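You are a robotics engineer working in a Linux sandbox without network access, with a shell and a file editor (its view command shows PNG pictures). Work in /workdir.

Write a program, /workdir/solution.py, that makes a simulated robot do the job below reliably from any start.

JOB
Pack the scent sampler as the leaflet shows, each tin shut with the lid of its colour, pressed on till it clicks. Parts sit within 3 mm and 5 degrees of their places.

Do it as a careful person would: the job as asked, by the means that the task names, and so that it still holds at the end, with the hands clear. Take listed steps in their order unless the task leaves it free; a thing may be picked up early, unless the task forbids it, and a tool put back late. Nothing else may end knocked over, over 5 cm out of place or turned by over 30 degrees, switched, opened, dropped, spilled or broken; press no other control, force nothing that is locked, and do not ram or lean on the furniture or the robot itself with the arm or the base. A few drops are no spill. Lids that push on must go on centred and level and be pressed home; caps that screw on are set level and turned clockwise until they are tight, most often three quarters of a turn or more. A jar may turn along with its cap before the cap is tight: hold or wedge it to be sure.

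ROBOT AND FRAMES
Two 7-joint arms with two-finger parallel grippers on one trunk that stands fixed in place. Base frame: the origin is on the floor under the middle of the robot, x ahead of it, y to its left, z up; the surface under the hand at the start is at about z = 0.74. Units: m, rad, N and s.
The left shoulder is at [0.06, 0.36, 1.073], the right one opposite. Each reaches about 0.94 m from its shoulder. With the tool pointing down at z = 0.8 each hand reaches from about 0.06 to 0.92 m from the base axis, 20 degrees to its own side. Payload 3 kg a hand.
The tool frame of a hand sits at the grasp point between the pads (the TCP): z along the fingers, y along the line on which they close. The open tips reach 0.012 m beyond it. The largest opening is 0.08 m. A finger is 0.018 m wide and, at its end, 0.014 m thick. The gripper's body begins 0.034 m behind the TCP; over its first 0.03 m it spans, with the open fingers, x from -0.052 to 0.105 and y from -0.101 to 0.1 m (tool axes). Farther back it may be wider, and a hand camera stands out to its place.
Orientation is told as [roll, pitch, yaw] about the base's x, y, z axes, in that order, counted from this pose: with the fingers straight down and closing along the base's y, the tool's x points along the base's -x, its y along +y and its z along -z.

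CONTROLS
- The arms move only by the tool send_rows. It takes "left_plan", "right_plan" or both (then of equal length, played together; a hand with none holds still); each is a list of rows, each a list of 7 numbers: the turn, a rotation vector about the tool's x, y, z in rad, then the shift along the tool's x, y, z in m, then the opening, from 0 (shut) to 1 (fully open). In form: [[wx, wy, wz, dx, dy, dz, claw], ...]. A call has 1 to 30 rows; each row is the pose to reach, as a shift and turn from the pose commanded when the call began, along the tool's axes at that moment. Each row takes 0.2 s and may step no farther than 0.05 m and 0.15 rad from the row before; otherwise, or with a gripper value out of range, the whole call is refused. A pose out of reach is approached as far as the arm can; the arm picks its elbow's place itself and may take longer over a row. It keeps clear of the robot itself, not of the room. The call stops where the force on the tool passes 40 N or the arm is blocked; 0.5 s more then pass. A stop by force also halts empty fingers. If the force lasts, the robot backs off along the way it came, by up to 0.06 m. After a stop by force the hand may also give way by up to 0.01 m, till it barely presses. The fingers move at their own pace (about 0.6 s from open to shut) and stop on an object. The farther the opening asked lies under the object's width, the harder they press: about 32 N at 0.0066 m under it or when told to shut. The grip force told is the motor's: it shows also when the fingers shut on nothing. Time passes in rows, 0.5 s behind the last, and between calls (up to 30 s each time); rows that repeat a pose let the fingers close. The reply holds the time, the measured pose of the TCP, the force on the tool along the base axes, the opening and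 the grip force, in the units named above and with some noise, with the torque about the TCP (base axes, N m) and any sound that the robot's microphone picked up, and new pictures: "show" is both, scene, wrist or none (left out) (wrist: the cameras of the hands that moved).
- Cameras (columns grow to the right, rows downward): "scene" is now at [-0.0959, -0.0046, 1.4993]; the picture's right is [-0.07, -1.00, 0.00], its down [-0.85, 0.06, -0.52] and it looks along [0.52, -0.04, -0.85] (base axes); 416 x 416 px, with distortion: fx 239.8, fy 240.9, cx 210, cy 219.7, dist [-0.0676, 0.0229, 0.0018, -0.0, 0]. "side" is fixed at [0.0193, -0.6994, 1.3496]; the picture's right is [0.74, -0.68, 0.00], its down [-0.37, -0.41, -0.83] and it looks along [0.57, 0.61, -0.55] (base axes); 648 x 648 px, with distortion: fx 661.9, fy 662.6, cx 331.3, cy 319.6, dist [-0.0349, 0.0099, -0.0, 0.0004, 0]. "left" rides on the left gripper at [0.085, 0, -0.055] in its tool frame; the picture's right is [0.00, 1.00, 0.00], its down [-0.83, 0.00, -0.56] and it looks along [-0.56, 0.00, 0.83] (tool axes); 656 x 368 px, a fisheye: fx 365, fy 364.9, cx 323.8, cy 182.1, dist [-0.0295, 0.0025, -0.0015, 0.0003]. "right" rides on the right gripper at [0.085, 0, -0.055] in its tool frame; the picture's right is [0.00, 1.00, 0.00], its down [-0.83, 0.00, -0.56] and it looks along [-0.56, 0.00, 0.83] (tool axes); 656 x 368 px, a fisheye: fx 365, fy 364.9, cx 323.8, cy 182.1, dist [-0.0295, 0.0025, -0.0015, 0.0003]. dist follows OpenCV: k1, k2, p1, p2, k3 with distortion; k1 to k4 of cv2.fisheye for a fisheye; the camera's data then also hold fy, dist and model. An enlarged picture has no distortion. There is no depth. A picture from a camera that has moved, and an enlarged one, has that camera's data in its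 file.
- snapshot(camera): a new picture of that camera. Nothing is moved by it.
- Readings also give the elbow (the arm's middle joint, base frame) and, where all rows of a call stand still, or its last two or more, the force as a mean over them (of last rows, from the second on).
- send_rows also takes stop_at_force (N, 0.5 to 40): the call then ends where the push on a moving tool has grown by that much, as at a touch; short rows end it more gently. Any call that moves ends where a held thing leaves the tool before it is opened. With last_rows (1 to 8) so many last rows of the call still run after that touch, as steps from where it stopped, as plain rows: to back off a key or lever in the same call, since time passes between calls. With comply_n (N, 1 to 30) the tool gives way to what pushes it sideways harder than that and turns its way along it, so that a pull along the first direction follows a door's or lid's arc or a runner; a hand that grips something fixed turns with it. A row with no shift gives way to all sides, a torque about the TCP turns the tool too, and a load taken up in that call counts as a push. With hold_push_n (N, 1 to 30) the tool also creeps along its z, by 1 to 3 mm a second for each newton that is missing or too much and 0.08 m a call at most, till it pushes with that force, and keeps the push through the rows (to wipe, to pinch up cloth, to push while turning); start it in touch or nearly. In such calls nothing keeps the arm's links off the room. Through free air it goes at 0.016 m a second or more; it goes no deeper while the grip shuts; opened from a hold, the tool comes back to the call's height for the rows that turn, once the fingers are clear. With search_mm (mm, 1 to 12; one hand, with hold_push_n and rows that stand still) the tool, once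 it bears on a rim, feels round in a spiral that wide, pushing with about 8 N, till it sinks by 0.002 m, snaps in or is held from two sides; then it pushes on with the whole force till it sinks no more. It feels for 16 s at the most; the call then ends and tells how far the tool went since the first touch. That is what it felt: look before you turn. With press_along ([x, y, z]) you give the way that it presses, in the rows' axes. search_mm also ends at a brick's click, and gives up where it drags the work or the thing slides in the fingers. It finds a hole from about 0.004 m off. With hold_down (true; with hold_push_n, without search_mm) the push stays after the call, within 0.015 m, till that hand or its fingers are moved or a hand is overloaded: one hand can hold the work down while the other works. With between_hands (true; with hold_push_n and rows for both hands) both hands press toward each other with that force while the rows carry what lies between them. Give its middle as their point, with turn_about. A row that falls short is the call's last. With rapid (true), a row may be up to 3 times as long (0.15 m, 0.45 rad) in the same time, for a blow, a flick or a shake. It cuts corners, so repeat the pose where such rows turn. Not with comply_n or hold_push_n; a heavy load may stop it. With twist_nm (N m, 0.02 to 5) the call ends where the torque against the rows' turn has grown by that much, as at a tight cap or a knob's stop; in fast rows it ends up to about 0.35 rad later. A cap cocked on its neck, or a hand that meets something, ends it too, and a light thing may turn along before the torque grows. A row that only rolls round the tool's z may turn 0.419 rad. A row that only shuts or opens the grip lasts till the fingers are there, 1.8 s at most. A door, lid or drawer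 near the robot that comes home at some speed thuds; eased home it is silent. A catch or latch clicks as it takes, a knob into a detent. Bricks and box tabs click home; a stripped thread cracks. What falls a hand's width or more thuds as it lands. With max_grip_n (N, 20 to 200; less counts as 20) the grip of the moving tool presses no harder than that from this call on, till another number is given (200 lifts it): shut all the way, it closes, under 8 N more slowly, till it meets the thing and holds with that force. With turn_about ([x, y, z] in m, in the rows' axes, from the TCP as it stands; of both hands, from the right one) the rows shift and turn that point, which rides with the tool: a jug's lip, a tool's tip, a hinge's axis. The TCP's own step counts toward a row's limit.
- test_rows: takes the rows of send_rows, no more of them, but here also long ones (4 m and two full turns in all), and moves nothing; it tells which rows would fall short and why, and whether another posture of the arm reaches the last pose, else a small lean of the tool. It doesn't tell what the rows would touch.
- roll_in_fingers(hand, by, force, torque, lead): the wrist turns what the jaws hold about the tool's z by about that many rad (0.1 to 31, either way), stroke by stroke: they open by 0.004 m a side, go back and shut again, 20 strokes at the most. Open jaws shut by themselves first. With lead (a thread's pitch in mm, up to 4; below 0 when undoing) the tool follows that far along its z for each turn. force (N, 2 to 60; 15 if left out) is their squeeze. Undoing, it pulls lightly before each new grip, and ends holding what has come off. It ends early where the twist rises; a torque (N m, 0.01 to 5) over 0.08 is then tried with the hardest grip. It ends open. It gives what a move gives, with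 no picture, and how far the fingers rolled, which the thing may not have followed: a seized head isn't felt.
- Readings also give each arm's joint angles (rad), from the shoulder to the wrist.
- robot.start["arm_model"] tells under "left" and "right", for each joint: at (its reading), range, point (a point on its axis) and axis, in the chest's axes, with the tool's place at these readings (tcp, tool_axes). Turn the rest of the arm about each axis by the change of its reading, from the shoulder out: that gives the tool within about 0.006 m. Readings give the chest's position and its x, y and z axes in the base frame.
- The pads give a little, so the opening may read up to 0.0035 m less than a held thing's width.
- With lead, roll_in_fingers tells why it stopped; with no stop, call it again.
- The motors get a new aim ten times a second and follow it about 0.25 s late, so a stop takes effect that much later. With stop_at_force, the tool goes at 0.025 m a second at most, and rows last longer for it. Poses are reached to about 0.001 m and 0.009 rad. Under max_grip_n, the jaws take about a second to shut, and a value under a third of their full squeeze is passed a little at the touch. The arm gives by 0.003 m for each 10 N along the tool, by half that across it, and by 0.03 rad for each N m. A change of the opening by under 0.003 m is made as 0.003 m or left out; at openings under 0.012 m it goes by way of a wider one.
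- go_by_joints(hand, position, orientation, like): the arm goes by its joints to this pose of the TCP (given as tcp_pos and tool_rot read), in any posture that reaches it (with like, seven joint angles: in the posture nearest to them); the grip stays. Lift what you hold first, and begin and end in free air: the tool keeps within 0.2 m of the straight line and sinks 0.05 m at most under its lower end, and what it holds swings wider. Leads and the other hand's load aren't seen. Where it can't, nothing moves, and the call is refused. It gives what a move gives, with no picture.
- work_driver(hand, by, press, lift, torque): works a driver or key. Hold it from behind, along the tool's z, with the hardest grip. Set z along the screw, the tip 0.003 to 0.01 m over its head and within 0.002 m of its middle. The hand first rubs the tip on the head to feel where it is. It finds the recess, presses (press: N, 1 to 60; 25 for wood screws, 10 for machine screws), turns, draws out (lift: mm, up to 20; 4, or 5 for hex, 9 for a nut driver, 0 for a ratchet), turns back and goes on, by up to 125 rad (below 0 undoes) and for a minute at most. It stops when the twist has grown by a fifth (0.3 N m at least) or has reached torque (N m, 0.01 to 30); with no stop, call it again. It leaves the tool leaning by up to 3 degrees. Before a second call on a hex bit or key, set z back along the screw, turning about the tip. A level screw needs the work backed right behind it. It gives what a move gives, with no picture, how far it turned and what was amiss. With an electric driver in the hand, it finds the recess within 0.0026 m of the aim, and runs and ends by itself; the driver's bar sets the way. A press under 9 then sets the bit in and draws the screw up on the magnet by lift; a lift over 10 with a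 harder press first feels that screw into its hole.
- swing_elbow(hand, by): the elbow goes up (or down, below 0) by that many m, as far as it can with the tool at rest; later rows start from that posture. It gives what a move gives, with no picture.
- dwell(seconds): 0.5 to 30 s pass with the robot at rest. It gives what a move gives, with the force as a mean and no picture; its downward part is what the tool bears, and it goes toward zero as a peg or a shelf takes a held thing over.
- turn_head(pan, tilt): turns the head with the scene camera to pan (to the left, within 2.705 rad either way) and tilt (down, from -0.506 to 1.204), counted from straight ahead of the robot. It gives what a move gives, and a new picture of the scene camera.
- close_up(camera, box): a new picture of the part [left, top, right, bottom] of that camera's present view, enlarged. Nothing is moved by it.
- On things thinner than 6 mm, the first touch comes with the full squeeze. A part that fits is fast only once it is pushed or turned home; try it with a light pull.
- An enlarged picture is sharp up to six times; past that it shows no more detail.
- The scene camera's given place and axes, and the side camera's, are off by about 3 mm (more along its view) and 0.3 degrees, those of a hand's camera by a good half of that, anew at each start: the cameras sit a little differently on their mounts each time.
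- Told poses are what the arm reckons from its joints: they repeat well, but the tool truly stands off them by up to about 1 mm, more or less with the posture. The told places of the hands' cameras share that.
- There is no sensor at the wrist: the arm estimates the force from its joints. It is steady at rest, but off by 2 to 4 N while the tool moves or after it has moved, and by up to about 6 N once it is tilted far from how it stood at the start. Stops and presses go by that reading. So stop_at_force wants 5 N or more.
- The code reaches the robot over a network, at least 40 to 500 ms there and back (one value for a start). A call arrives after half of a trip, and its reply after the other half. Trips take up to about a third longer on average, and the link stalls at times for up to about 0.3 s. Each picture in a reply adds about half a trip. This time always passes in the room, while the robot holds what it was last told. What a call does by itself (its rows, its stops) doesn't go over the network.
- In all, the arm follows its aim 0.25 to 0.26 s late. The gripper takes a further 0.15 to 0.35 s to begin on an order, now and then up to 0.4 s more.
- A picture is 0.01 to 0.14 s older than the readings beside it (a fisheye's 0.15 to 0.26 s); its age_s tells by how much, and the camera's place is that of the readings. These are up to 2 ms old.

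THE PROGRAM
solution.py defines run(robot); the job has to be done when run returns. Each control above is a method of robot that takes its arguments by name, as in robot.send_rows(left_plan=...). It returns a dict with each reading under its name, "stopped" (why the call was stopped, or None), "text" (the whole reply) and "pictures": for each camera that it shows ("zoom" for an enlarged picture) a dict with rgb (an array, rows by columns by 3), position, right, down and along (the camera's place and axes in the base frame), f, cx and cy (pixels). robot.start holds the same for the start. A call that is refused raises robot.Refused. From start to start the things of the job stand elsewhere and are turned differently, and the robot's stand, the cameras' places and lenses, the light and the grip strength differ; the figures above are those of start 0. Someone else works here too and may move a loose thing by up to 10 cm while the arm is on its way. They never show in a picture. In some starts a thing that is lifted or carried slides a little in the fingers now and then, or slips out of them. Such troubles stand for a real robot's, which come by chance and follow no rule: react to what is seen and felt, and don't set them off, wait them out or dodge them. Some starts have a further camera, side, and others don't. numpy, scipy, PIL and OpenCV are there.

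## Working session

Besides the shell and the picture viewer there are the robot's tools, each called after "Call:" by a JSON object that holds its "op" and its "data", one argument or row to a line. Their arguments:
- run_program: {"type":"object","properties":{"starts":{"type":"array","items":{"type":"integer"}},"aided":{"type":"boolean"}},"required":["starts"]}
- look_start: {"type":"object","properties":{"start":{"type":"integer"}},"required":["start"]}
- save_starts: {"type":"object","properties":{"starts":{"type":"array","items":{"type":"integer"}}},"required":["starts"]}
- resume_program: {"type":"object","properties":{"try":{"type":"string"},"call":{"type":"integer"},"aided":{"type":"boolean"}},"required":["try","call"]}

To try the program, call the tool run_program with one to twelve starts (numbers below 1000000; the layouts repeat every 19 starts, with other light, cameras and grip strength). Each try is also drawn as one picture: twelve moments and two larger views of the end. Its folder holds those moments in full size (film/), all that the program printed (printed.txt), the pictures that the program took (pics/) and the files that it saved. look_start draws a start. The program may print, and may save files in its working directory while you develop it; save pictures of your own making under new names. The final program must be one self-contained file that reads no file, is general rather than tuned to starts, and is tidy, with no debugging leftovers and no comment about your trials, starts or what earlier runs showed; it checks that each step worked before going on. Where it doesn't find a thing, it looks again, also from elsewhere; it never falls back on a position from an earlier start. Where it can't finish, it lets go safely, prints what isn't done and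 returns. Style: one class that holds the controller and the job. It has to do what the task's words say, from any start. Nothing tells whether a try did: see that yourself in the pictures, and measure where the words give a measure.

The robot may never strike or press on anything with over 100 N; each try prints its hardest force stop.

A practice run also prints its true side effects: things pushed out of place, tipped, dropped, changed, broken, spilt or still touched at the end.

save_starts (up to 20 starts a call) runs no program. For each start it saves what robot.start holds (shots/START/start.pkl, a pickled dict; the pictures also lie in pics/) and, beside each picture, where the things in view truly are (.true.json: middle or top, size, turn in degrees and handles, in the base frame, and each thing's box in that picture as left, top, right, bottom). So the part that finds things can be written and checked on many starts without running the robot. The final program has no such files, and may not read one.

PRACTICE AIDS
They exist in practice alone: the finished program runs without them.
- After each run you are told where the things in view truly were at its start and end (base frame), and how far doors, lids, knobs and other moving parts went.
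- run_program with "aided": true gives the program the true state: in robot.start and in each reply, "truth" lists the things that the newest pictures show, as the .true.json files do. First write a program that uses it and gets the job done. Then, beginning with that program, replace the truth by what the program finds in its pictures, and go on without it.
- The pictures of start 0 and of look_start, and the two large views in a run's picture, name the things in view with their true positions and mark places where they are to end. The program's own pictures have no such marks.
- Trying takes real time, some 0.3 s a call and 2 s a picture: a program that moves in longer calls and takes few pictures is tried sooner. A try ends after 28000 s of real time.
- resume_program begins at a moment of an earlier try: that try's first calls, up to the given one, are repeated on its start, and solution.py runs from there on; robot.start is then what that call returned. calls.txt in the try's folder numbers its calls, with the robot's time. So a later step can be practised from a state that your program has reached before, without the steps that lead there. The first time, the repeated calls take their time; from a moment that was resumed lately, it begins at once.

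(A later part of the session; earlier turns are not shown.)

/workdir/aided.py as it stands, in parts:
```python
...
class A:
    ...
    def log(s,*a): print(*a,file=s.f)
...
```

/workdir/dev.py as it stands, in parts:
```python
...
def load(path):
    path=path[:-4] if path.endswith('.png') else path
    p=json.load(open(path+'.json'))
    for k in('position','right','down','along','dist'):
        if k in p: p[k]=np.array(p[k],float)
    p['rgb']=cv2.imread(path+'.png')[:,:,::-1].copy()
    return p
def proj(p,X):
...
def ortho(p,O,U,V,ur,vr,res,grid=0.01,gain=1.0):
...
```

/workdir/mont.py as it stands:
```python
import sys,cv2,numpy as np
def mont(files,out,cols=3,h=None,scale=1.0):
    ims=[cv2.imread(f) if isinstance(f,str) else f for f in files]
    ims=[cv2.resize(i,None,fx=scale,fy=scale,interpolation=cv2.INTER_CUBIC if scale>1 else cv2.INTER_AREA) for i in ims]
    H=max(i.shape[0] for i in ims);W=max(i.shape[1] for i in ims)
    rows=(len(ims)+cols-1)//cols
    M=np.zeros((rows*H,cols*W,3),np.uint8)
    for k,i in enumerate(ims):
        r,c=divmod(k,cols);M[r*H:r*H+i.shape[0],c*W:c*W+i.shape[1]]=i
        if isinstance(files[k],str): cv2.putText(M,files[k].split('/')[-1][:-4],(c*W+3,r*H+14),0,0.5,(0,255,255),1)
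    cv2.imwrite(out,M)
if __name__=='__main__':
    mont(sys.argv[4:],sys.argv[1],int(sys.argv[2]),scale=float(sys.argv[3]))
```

```bash
cd /workdir; for s in 26 45 64 83 102 121; do echo == $s; grep -nE 'thud|left the|leaves|slid|blocked|heard: [^s]|no longer|dropp|slipp' runs/008_start$s/log.txt | cut -c1-260; grep hover runs/008_start$s/log.txt | awk '{printf "%s ", $(NF-3)}'; echo; done; echo; grep -A9 -E '^(divider 0|green tin)' runs/008_start64/log.txt | cut -c1-200;  grep -A9 -E '^(divider 0|match pot)' runs/008_start121/log.txt | cut -c1-200
```

```text
== 26
0.4] 1.0] 0.5] 0.3] 2.4] 0.8] 0.3] 2.5] 1.8] 1.6] 0.3] 0.9] 1.1] -2.2] 
== 45
0.8] 1.0] 0.3] -1.0] -0.1] -1.7] 0.1] -0.5] -0.2] 0.2] 0.3] -0.5] -0.8] -1.7] 
== 64
4:    13.3 [ 0.6069 -0.1137  0.8493] [-16.1 -56.7  -0.7] [-3  0 -4] [-0.6, -0.2, 0.5] 0.0 22.9 stopped in row 7 (right hand): the held thing left the tool []
1.6] 2.4] 2.8] 0.6] 1.8] 1.5] 1.3] 1.7] 2.7] 2.0] 1.3] 1.7] 1.1] -1.2] 
== 83
-0.3] 0.9] 0.2] -0.4] 0.0] -0.4] -0.8] 1.9] 1.3] 0.6] -0.4] -1.8] 1.1] -2.2] 
== 102
0.3] 0.3] 0.7] 0.3] 0.5] -0.1] 0.3] 0.6] 0.7] 0.4] 0.1] 0.2] 0.4] -1.9] 
== 121
4:    11.1 [ 0.5428 -0.3273  0.849 ] [-0.2 -0.3 -1. ] [ 0 -2 -2] [0.1, -1.1, 0.0] 0.0 35.0 stopped in row 4 (right hand): the held thing left the tool []
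105:    240.6 [0.5692 0.1121 0.8655] [0.2 0.1 0.5] [-1  0  2] [0.3, -2.4, 0.3] 0.0336 0.1 stopped in row 4 (left hand): the held thing left the tool []
0.8] 0.2] 1.1] -0.8] 0.2] -0.8] 0.2] 3.3] 1.5] 1.1] 2.1] 1.4] 0.5] -0.5] 

divider 0
   down 8.3 [ 0.5429 -0.327   0.7818] [-0.1  0.   0.3] [-2 -4 -2] [-0.9, -1.4, 0.0] 0.0199 0.0  []
   grip 9.6 [ 0.5427 -0.3271  0.7816] [-0.3 -0.1  0.1] [-2 -4 -2] [-0.4, -1.3, -0.1] 0.0032 29.1  []
    13.3 [ 0.6069 -0.1137  0.8493] [-16.1 -56.7  -0.7] [-3  0 -4] [-0.6, -0.2, 0.5] 0.0 22.9 stopped in row 7 (right hand): the held thing left the tool []
   hover 14.9 [ 0.6228 -0.0568  0.8089] [-0.2  0.2 -0.1] [-2 -2 -4] [0.0, -1.5, 1.6] 0.0 22.6  []
   insert 18.3 [ 0.623  -0.0575  0.7778] [ 0.  -0.5 -0.2] [ 0 -2 -2] [0.4, -0.8, 1.5] 0.0 22.9  []
  true long divider [0.576, -0.162, 0.776] -92.0 90 [0.752, 0.801]
[([0.462, -0.312, 0.769], -90.0, 0), ([0.502, -0.312, 0.769], -90.0, 0)]
  true sampler case [0.615, -0.042, 0.767] -90.0 0 [0.752, 0.782]
divider 1
--
green tin
   down 102.5 [0.5879 0.2176 0.7916] [-0.1 -0.4  0.6] [ 0 -2  0] [1.3, -0.4, 1.9] 0.0699 0.1  []
   grip 104.2 [0.5878 0.2176 0.7914] [-0.2 -0.4  0.4] [ 0 -2  0] [1.3, -0.1, 1.9] 0.0 22.6  []
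   hover 109.4 [ 0.5937 -0.1009  0.825 ] [-0.3 -0.9  0. ] [ 0 -2  0] [0.5, 0.2, 1.5] 0.0 22.7  []
  true green tin [0.622, 0.147, 0.77] -93.0 0 [0.752, 0.788]
   set 113.0 [ 0.5941 -0.1009  0.7917] [ 0.1 -0.9  1.7] [-1 -2  0] [0.7, 0.6, 4.2] 0.0 23.1  []
  true green tin [0.622, 0.147, 0.77] -93.0 0 [0.752, 0.788]
pink tin
   down 123.3 [0.5875 0.3027 0.7916] [-0.5 -0.3  0.6] [ 0 -1  2] [0.7, -0.6, 2.0] 0.0696 0.0  []
   grip 125.1 [0.5874 0.3028 0.7917] [-0.6 -0.2  0.7] [-2 -3  2] [0.9, -0.7, 2.1] 0.0467 29.5  []
divider 0
   down 8.3 [ 0.5423 -0.3268  0.7816] [-0.7  0.2  0.1] [ 0 -2 -2] [-0.1, -1.6, 1.5] 0.0195 0.1  []
   grip 9.6 [ 0.5428 -0.3269  0.7817] [-0.2  0.1  0.2] [ 0 -2 -2] [-0.4, -1.6, 1.5] 0.0029 45.4  []
    11.1 [ 0.5428 -0.3273  0.849 ] [-0.2 -0.3 -1. ] [ 0 -2 -2] [0.1, -1.1, 0.0] 0.0 35.0 stopped in row 4 (right hand): the held thing left the tool []
   hover 14.8 [ 0.6231 -0.0573  0.8093] [ 0.1 -0.3  0.3] [ 0 -1 -2] [0.6, -1.0, 0.8] 0.0 34.3  []
   insert 18.1 [ 0.6237 -0.0568  0.7788] [0.7 0.2 0.8] [ 0 -1 -2] [1.5, -1.7, -0.1] 0.0 34.9  []
  true long divider [0.543, -0.311, 0.769] -90.0 0 [0.758, 0.78]
[([0.463, -0.312, 0.769], -90.0, 0), ([0.503, -0.312, 0.769], -90.0, 0)]
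  true sampler case [0.615, -0.042, 0.767] -90.0 0 [0.752, 0.782]
divider 1
--
match pot
   down 237.2 [0.5691 0.1112 0.7885] [ 0.1 -0.8  0.5] [0 2 2] [-0.1, -2.1, 2.6] 0.0647 0.1  []
   grip 239.0 [0.569  0.1113 0.7887] [ 0.  -0.7  0.7] [0 0 2] [0.0, -2.0, 2.4] 0.0437 45.0  []
    240.6 [0.5692 0.1121 0.8655] [0.2 0.1 0.5] [-1  0  2] [0.3, -2.4, 0.3] 0.0336 0.1 stopped in row 4 (left hand): the held thing left the tool []
   hover 243.4 [ 0.5957 -0.0431  0.8353] [ 0.7 -0.1  0.3] [0 0 2] [1.4, -2.5, 1.4] 0.0 34.8  []
  true match pot [0.608, 0.114, 0.775] 91.0 90 [0.744, 0.805]
   set 247.4 [ 0.5953 -0.0433  0.7904] [ 0.3 -0.3  0.4] [0 0 2] [0.4, -2.4, -0.3] 0.0 34.9  []
  true match pot [0.608, 0.114, 0.775] 91.0 90 [0.744, 0.805]
snuffer bell
   down 254.3 [0.6782 0.1275 0.7924] [ 0.2 -0.5  0.4] [-2 -1  2] [-0.4, -0.7, 1.3] 0.0296 0.1  []
```

```bash
cd /workdir; python3 - <<'E'
import re
for s in (26,45,64,83,102,121):
    L=open(f'runs/008_start{s}/log.txt').read().split('\n'); o=[]
    for i,l in enumerate(L):
        if l.strip().startswith('hover') and L[i+1].strip().startswith('true'):
            p=[float(x) for x in re.findall(r'-?\d+\.\d*',l.split('[')[1])[:3]]
            t=[float(x) for x in re.findall(r'-?\d+\.\d*',L[i+1].split('[')[1])[:3]]
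            o.append('%s(%d,%d,%d|%s)'%(L[i+1].split()[2][0],*[round(1000*(a-b)) for a,b in zip(t,p)],L[i+1].split('] ')[1].split()[1]))
    print(s,' '.join(o)); print('   grip',[l.split()[-2] for l in L if l.strip().startswith('grip')][:4], 'press',[('snap' in l) for l in L if l.strip().startswith('press')],'ins z',[l.split('[')[1].split()[2] for l in L if l.strip().startswith('insert')], 'case',[l.split('[')[1][:14] for l in L if 'true sampler' in l])
E
grep -nE ' (9[0-9]|10[0-4])\.[0-9] s' runs/008_start64/calls.txt; ls runs/008_start64/pics | grep png | sed -n '28,44p' | tr '\n' ' '; grep -nE ' 2(3[0-9]|4[0-4])\.[0-9] s' runs/008_start121/calls.txt;  ls runs/008_start121/pics | grep png | tail -20 | tr '\n' ' '
```

```text
26 t(0,-1,-21|0) t(1,-1,-20|0) t(1,0,-21|0) t(0,0,-20|0) l(0,0,-8|0) l(1,-1,-9|0) l(0,-1,-8|0) l(1,-1,-8|0) p(0,0,-17|0) b(0,1,-19|0)
   grip ['37.4', '36.8', '36.5', '36.7'] press [True, True, True, True] ins z ['0.7838]', '0.7831]', '0.7832]'] case ['0.615, -0.042,', '0.615, -0.042,', '0.615, -0.041,']
45 t(0,-1,-20|0) t(-1,-1,-21|0) t(-1,-1,-21|0) t(0,-1,-21|0) l(0,-1,-9|0) l(0,-1,-9|0) l(-1,-1,-10|0) l(0,-1,-9|0) p(0,-1,-16|0) b(0,-1,-20|1)
   grip ['31.6', '31.0', '31.1', '30.9'] press [True, True, True, True] ins z ['0.7834]', '0.7824]', '0.7832]'] case ['0.615, -0.042,', '0.615, -0.042,', '0.615, -0.042,']
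64 t(0,0,-21|0) t(1,0,-20|0) t(28,248,-55|0) t(0,0,-22|0) l(0,0,-8|0) l(0,0,-10|0) l(0,0,-10|0) l(0,1,-9|0) p(0,0,-16|0) b(0,0,-19|0)
   grip ['29.1', '28.7', '28.9', '29.7'] press [True, True, False, True] ins z ['0.7778]', '0.7859]', '0.7854]'] case ['0.615, -0.042,', '0.615, -0.042,', '0.615, -0.042,']
83 t(1,0,-20|0) t(0,0,-21|0) t(0,0,-21|0) t(0,0,-20|0) l(0,0,-8|0) l(0,0,-9|0) l(1,0,-8|0) l(0,0,-8|0) p(0,0,-16|0) b(0,-1,-19|1)
   grip ['34.8', '35.5', '34.9', '34.8'] press [True, True, True, True] ins z ['0.7837]', '0.7834]', '0.7836]'] case ['0.615, -0.042,', '0.615, -0.042,', '0.615, -0.042,']
102 t(0,0,-21|0) t(0,0,-20|0) t(0,0,-21|0) t(0,0,-21|0) l(1,1,-8|0) l(0,0,-9|0) l(0,0,-9|0) l(0,0,-9|0) p(-1,0,-15|0) b(0,-1,-20|0)
   grip ['44.1', '43.8', '43.4', '43.3'] press [True, True, True, True] ins z ['0.7829]', '0.804', '0.7827]'] case ['0.615, -0.042,', '0.615, -0.042,', '0.615, -0.042,']
121 t(0,0,-21|0) t(0,0,-21|0) t(-1,0,-21|0) t(0,0,-22|0) l(1,0,-9|0) l(0,0,-9|0) l(0,0,-9|0) l(1,0,-8|0) p(12,157,-60|90) b(1,0,-21|0)
   grip ['45.4', '45.0', '45.1', '45.2'] press [True, True, True, True] ins z ['0.7788]', '0.7834]', '0.7829]'] case ['0.615, -0.042,', '0.615, -0.042,', '0.615, -0.042,']
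52:52 90.0 s send_rows
53:53 91.3 s send_rows
54:54 91.6 s close_up
55:55 94.7 s send_rows
56:56 95.8 s send_rows
57:57 96.9 s send_rows
58:58 99.5 s send_rows
59:59 99.9 s close_up
60:60 101.1 s send_rows
61:61 102.5 s send_rows
62:62 104.2 s send_rows
045_zoom.png 049_left.png 051_left.png 052_left.png 053_zoom.png 057_left.png 058_left.png 059_zoom.png 064_left.png 066_left.png 067_left.png 068_zoom.png 072_left.png 073_left.png 074_zoom.png 079_left.png 081_left.png 148:148 230.0 s send_rows
149:149 231.1 s send_rows
150:150 234.4 s send_rows
151:151 234.7 s close_up
152:152 235.9 s send_rows
153:153 237.2 s send_rows
154:154 239.0 s send_rows
155:155 240.6 s send_rows
156:156 242.2 s send_rows
157:157 243.4 s send_rows
158:158 243.6 s close_up
183_zoom.png 187_left.png 188_left.png 189_left.png 190_zoom.png 194_left.png 195_left.png 196_zoom.png 200_left.png 201_left.png 202_left.png 203_zoom.png 207_left.png 209_right.png 213_right.png 214_right.png 215_right.png 216_zoom.png 219_right.png 220_zoom.png 
```

```bash
cd /workdir; A=runs/008_start64/pics; B=runs/008_start121/pics; python3 mont.py v/a.png 4 0.72 $A/006_right.png $A/007_right.png $A/067_left.png $A/072_left.png $B/006_right.png $B/182_left.png $B/187_left.png $B/194_left.png 2>&1 | tail -1; ls $A | grep png | head -12 | tr '\n' ' '; ls $B | grep png | tail -23 | head -5| tr '\n' ' '; grep -B1 -A8 'divider 1' runs/008_start102/log.txt | cut -c1-170
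```

```text
000_left.png 000_right.png 000_scene.png 000_side.png 002_right.png 003_right.png 007_right.png 008_right.png 010_right.png 011_zoom.png 012_right.png 015_right.png 176_left.png 180_left.png 181_left.png 183_zoom.png 187_left.png   true sampler case [0.615, -0.042, 0.767] -90.0 0 [0.752, 0.782]
divider 1
   down 24.6 [ 0.503  -0.2952  0.7814] [ 0.   0.8 -0.1] [ 2 -2  0] [-0.4, 0.3, 0.6] 0.02 0.1  []
   grip 25.9 [ 0.5029 -0.2953  0.7814] [-0.1  0.7 -0.1] [ 2 -2  0] [-0.3, 0.1, 0.4] 0.0029 43.8  []
   hover 32.5 [ 0.6389 -0.0123  0.8087] [-0.1  0.7 -0.3] [ 2 -2  2] [1.2, 0.0, 0.3] 0.0029 43.8  []
   insert 34.5 [ 0.6384 -0.0128  0.804 ] [-0.6  0.2 26. ] [ 2 -2  2] [1.1, 1.3, 0.3] 0.0029 43.8 stopped in row 4 (right hand): F []
  true long divider [0.623, -0.042, 0.771] -90.0 0 [0.76, 0.782]
[([0.463, -0.312, 0.769], -90.0, 0), ([0.623, -0.013, 0.771], 180.0, 0)]
  true sampler case [0.615, -0.042, 0.767] -90.0 0 [0.752, 0.782]
divider 2
```

```bash
cd /workdir; A=runs/008_start64/pics; B=runs/008_start121/pics; python3 mont.py v/a.png 3 0.9 $A/007_right.png $A/008_right.png $A/067_left.png $A/072_left.png $B/007_right.png $B/180_left.png $B/181_left.png $B/187_left.png runs/008_start102/pics/010_right.png
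```

```text
(no output)
```

View /workdir/v/a.png

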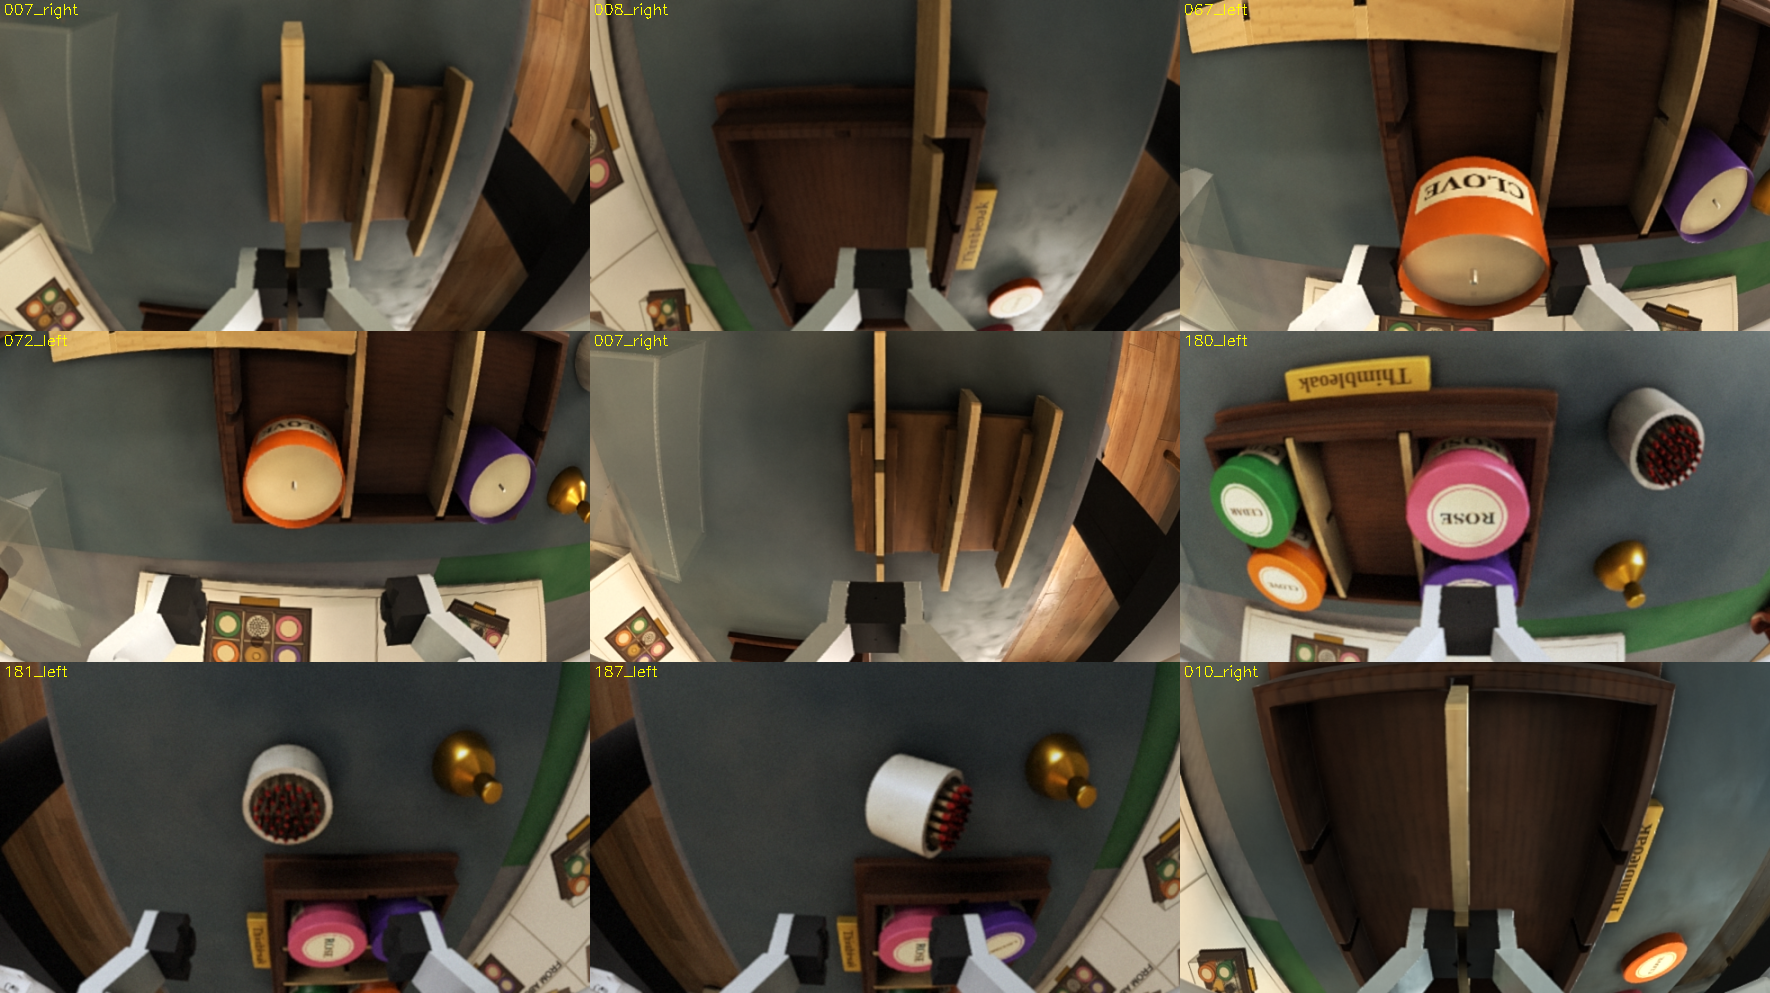

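```bash
cd /workdir; cat >> dev.py <<'E'
import pickle
from scipy.spatial.transform import Rotation as Rot
def truth(s):
    T={}
    for f in sorted(glob.glob(f'shots/{s}/pics/*.true.json')):
        for t in json.load(open(f))['things']: T[(t['name'],tuple(t['centre']))]=t
    return list(T.values())
def tpose(t):
    a=np.radians(t['yaw']); M=np.eye(4); M[:3,:3]=Rot.from_rotvec([0,0,a]).as_matrix(); M[:3,3]=t['centre']; M[2,3]-=t['size'][2]/2
    if t['name']=='sampler case': M[:3,3]+=M[:3,1]*0.008
    return M
E
python3 - <<'E'
from dev import *
from collections import defaultdict
S=defaultdict(list)
for s in range(19):
    d=pickle.load(open(f'shots/{s}/start.pkl','rb'))
    for cam in('left','right'):
        p=d['pictures'][cam]; im=cv2.GaussianBlur(p['rgb'],(0,0),0.7).astype(float)
        for t in truth(s):
            if t['tilt']: continue
            M=tpose(t); o=M[:3,3]; v=p['position']-o; v[2]=0; v/=np.linalg.norm(v); n=t['name']; Z=np.array([0,0,1.]); w=np.cross(Z,v)
            pts={}
            if 'lid' in n: pts={n:o+Z*.01+w*.021,'label':o+Z*.01+v*.009}
            elif 'tin' in n: pts={n:o+Z*.029+v*.024,'wax':o+Z*.03+w*.008-v*.006}
            elif 'pot' in n: pts={'pot':o+Z*.018+v*.0225,'matches':o+Z*.038}
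            elif 'bell' in n: pts={'bell':o+Z*.012+v*.018,'bell2':o+Z*.012+(v+w)*.012}
            elif n=='sampler case': pts={'floor':o+Z*.008,'plate':o+Z*.006-M[:3,1]*.079+M[:3,0]*.033,'board':o+M[:3,0]*.125}
            elif 'cover' in n: pts={'knob':o+Z*.068,'cover':o+Z*.05+M[:3,0]*.06}
            elif 'divider' in n and 'stand' not in n: pts={'div':o+Z*.014+M[:3,0]*.015+M[:3,1]*.002*np.sign(v@M[:3,1]),'divtop':o+Z*.022+M[:3,0]*.015}
            if 'long' in n: pts['stand']=o-M[:3,1]*.012
            if 'leaflet' in n: pass
            for k,X in pts.items():
                u,vv=proj(p,X)
                if 20<u<636 and 10<vv<260 and (X-p['position'])@p['along']>0 and (k in('floor','knob','label','board','plate','cover') or 'lid' in k or np.hypot(*(X-p['position'])[:2])>0.1): S[k].append(im[int(round(vv)),int(round(u))])
for k,v in sorted(S.items()):
    v=np.array(v); h=cv2.cvtColor((v[None]/255).astype(np.float32),cv2.COLOR_RGB2HSV)[0]; H=(h[:,0]+60)%360-60
    q=lambda a,f:' '.join(f%x for x in np.percentile(a,[3,15,50,85,97]))
    print('%-11s n=%2d H %-24s S %s  V %s'%(k,len(v),q(H,'%4.0f'),q(h[:,1],'%.2f'),q(h[:,2],'%.2f')))
E
grep leaflet truth19.txt
python3 - <<'E'
import sys; sys.path.insert(0,'/workdir')
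from dev import *
P='/workdir/runs/004_start0/pics/'
def side(f,c,res=0.0001,ur=(-0.032,0.032),vr=(-0.045,0.005)):
    p=load(P+f); v=p['position']-c; v[2]=0; v/=np.linalg.norm(v); w=np.cross([0,0,1.],v)
    return ortho(p,c,w,[0,0,-1.],ur,vr,res,0.005,gain=1.3)
a=side('032_zoom',np.array([0.603,0.062,0.752])); b=side('033_zoom',np.array([0.538,0.168,0.752])-np.array([0.024,0,0]))
c=ortho(load(P+'031_zoom'),[0.433,0.173,0.762],[0,-1,0],[-1,0,0],(-0.032,0.032),(-0.032,0.032),0.00012,0.005)
d=ortho(load(P+'027_zoom'),[0.486,0.077,0.784],[0,-1,0],[-1,0,0],(-0.032,0.032),(-0.032,0.032),0.00012,0.005)
e=ortho(load(P+'026_zoom'),[0.538,0.168,0.788],[0,-1,0],[-1,0,0],(-0.032,0.032),(-0.032,0.032),0.00012,0.005)
f=ortho(load(P+'020_zoom'),[0.411,-0.362,0.758],[0,-1,0],[0,0,-1],(-0.065,0.065),(-0.03,0.01),0.0002,0.01)
g=ortho(load(P+'021_zoom'),[0.491,-0.362,0.758],[0,-1,0],[0,0,-1],(-0.095,0.035),(-0.03,0.01),0.0002,0.01)
mont([a,b,np.vstack([f,g[:,:f.shape[1]]]),c,d,e],'/workdir/v/a.png',3)
E
```

```text
bell        n=30 H   30   32   36   41   44 S 0.60 0.67 0.89 0.93 0.95  V 0.12 0.26 0.46 0.79 0.93
bell2       n=30 H   31   32   34   35   37 S 0.83 0.85 0.89 0.92 0.95  V 0.14 0.18 0.40 0.52 0.60
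board       n=22 H   21   27   64  108  142 S 0.04 0.06 0.10 0.28 0.59  V 0.13 0.19 0.28 0.34 0.39
cover       n=16 H   44   47   58   84   90 S 0.07 0.10 0.17 0.18 0.24  V 0.30 0.32 0.42 0.45 0.49
div         n=30 H   28   28   33   36   40 S 0.46 0.54 0.61 0.66 0.72  V 0.27 0.31 0.46 0.69 0.90
divtop      n=31 H   28   31   34   38   40 S 0.42 0.46 0.53 0.63 0.72  V 0.37 0.56 0.69 0.86 0.91
floor       n=34 H   18   19   21   22   23 S 0.60 0.62 0.66 0.69 0.72  V 0.20 0.26 0.33 0.40 0.43
green lid   n=12 H  104  107  111  118  121 S 0.44 0.46 0.53 0.56 0.60  V 0.29 0.33 0.43 0.51 0.57
green tin   n=27 H   59   90  111  123  125 S 0.35 0.50 0.60 0.64 0.67  V 0.16 0.23 0.29 0.42 0.49
knob        n=15 H   18   19   20   21   22 S 0.63 0.64 0.66 0.70 0.72  V 0.19 0.23 0.32 0.34 0.35
label       n=63 H   32   38   42   46   60 S 0.15 0.18 0.26 0.32 0.38  V 0.71 0.79 0.90 0.98 1.00
matches     n=25 H    6    9   11   14   17 S 0.54 0.63 0.74 0.83 0.88  V 0.17 0.20 0.24 0.31 0.34
orange lid  n=20 H   19   21   24   25   28 S 0.73 0.80 0.86 0.89 0.91  V 0.70 0.77 0.86 0.92 0.96
orange tin  n=18 H   17   18   20   23   28 S 0.65 0.78 0.93 0.94 0.95  V 0.47 0.54 0.72 0.83 0.92
pink lid    n=17 H  -13  -11   -7   -4    1 S 0.46 0.49 0.53 0.59 0.61  V 0.66 0.77 0.86 0.91 0.94
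pink tin    n=12 H  -14  -12   -5    1   15 S 0.48 0.57 0.63 0.65 0.67  V 0.47 0.53 0.71 0.82 0.86
plate       n=31 H   25   34   37   41   43 S 0.62 0.67 0.73 0.81 0.86  V 0.16 0.48 0.69 0.80 0.87
pot         n=28 H   28   29   32   40   61 S 0.06 0.12 0.29 0.39 0.41  V 0.33 0.43 0.58 0.88 0.99
purple lid  n=16 H  271  273  280  284  287 S 0.40 0.50 0.54 0.56 0.60  V 0.30 0.41 0.52 0.60 0.62
purple tin  n=22 H  144  268  281  286  294 S 0.28 0.52 0.59 0.65 0.68  V 0.18 0.23 0.33 0.47 0.53
stand       n=15 H   22   23   24   25   26 S 0.65 0.68 0.71 0.73 0.75  V 0.25 0.34 0.42 0.49 0.53
wax         n=74 H   31   35   39   43   48 S 0.23 0.27 0.32 0.41 0.48  V 0.65 0.78 0.86 0.95 0.98
   sampler leaflet [0.854, -0.009, 0.873] [0.42, 0.193, 0.265] -87.0 0 [0.74, 1.005]
```

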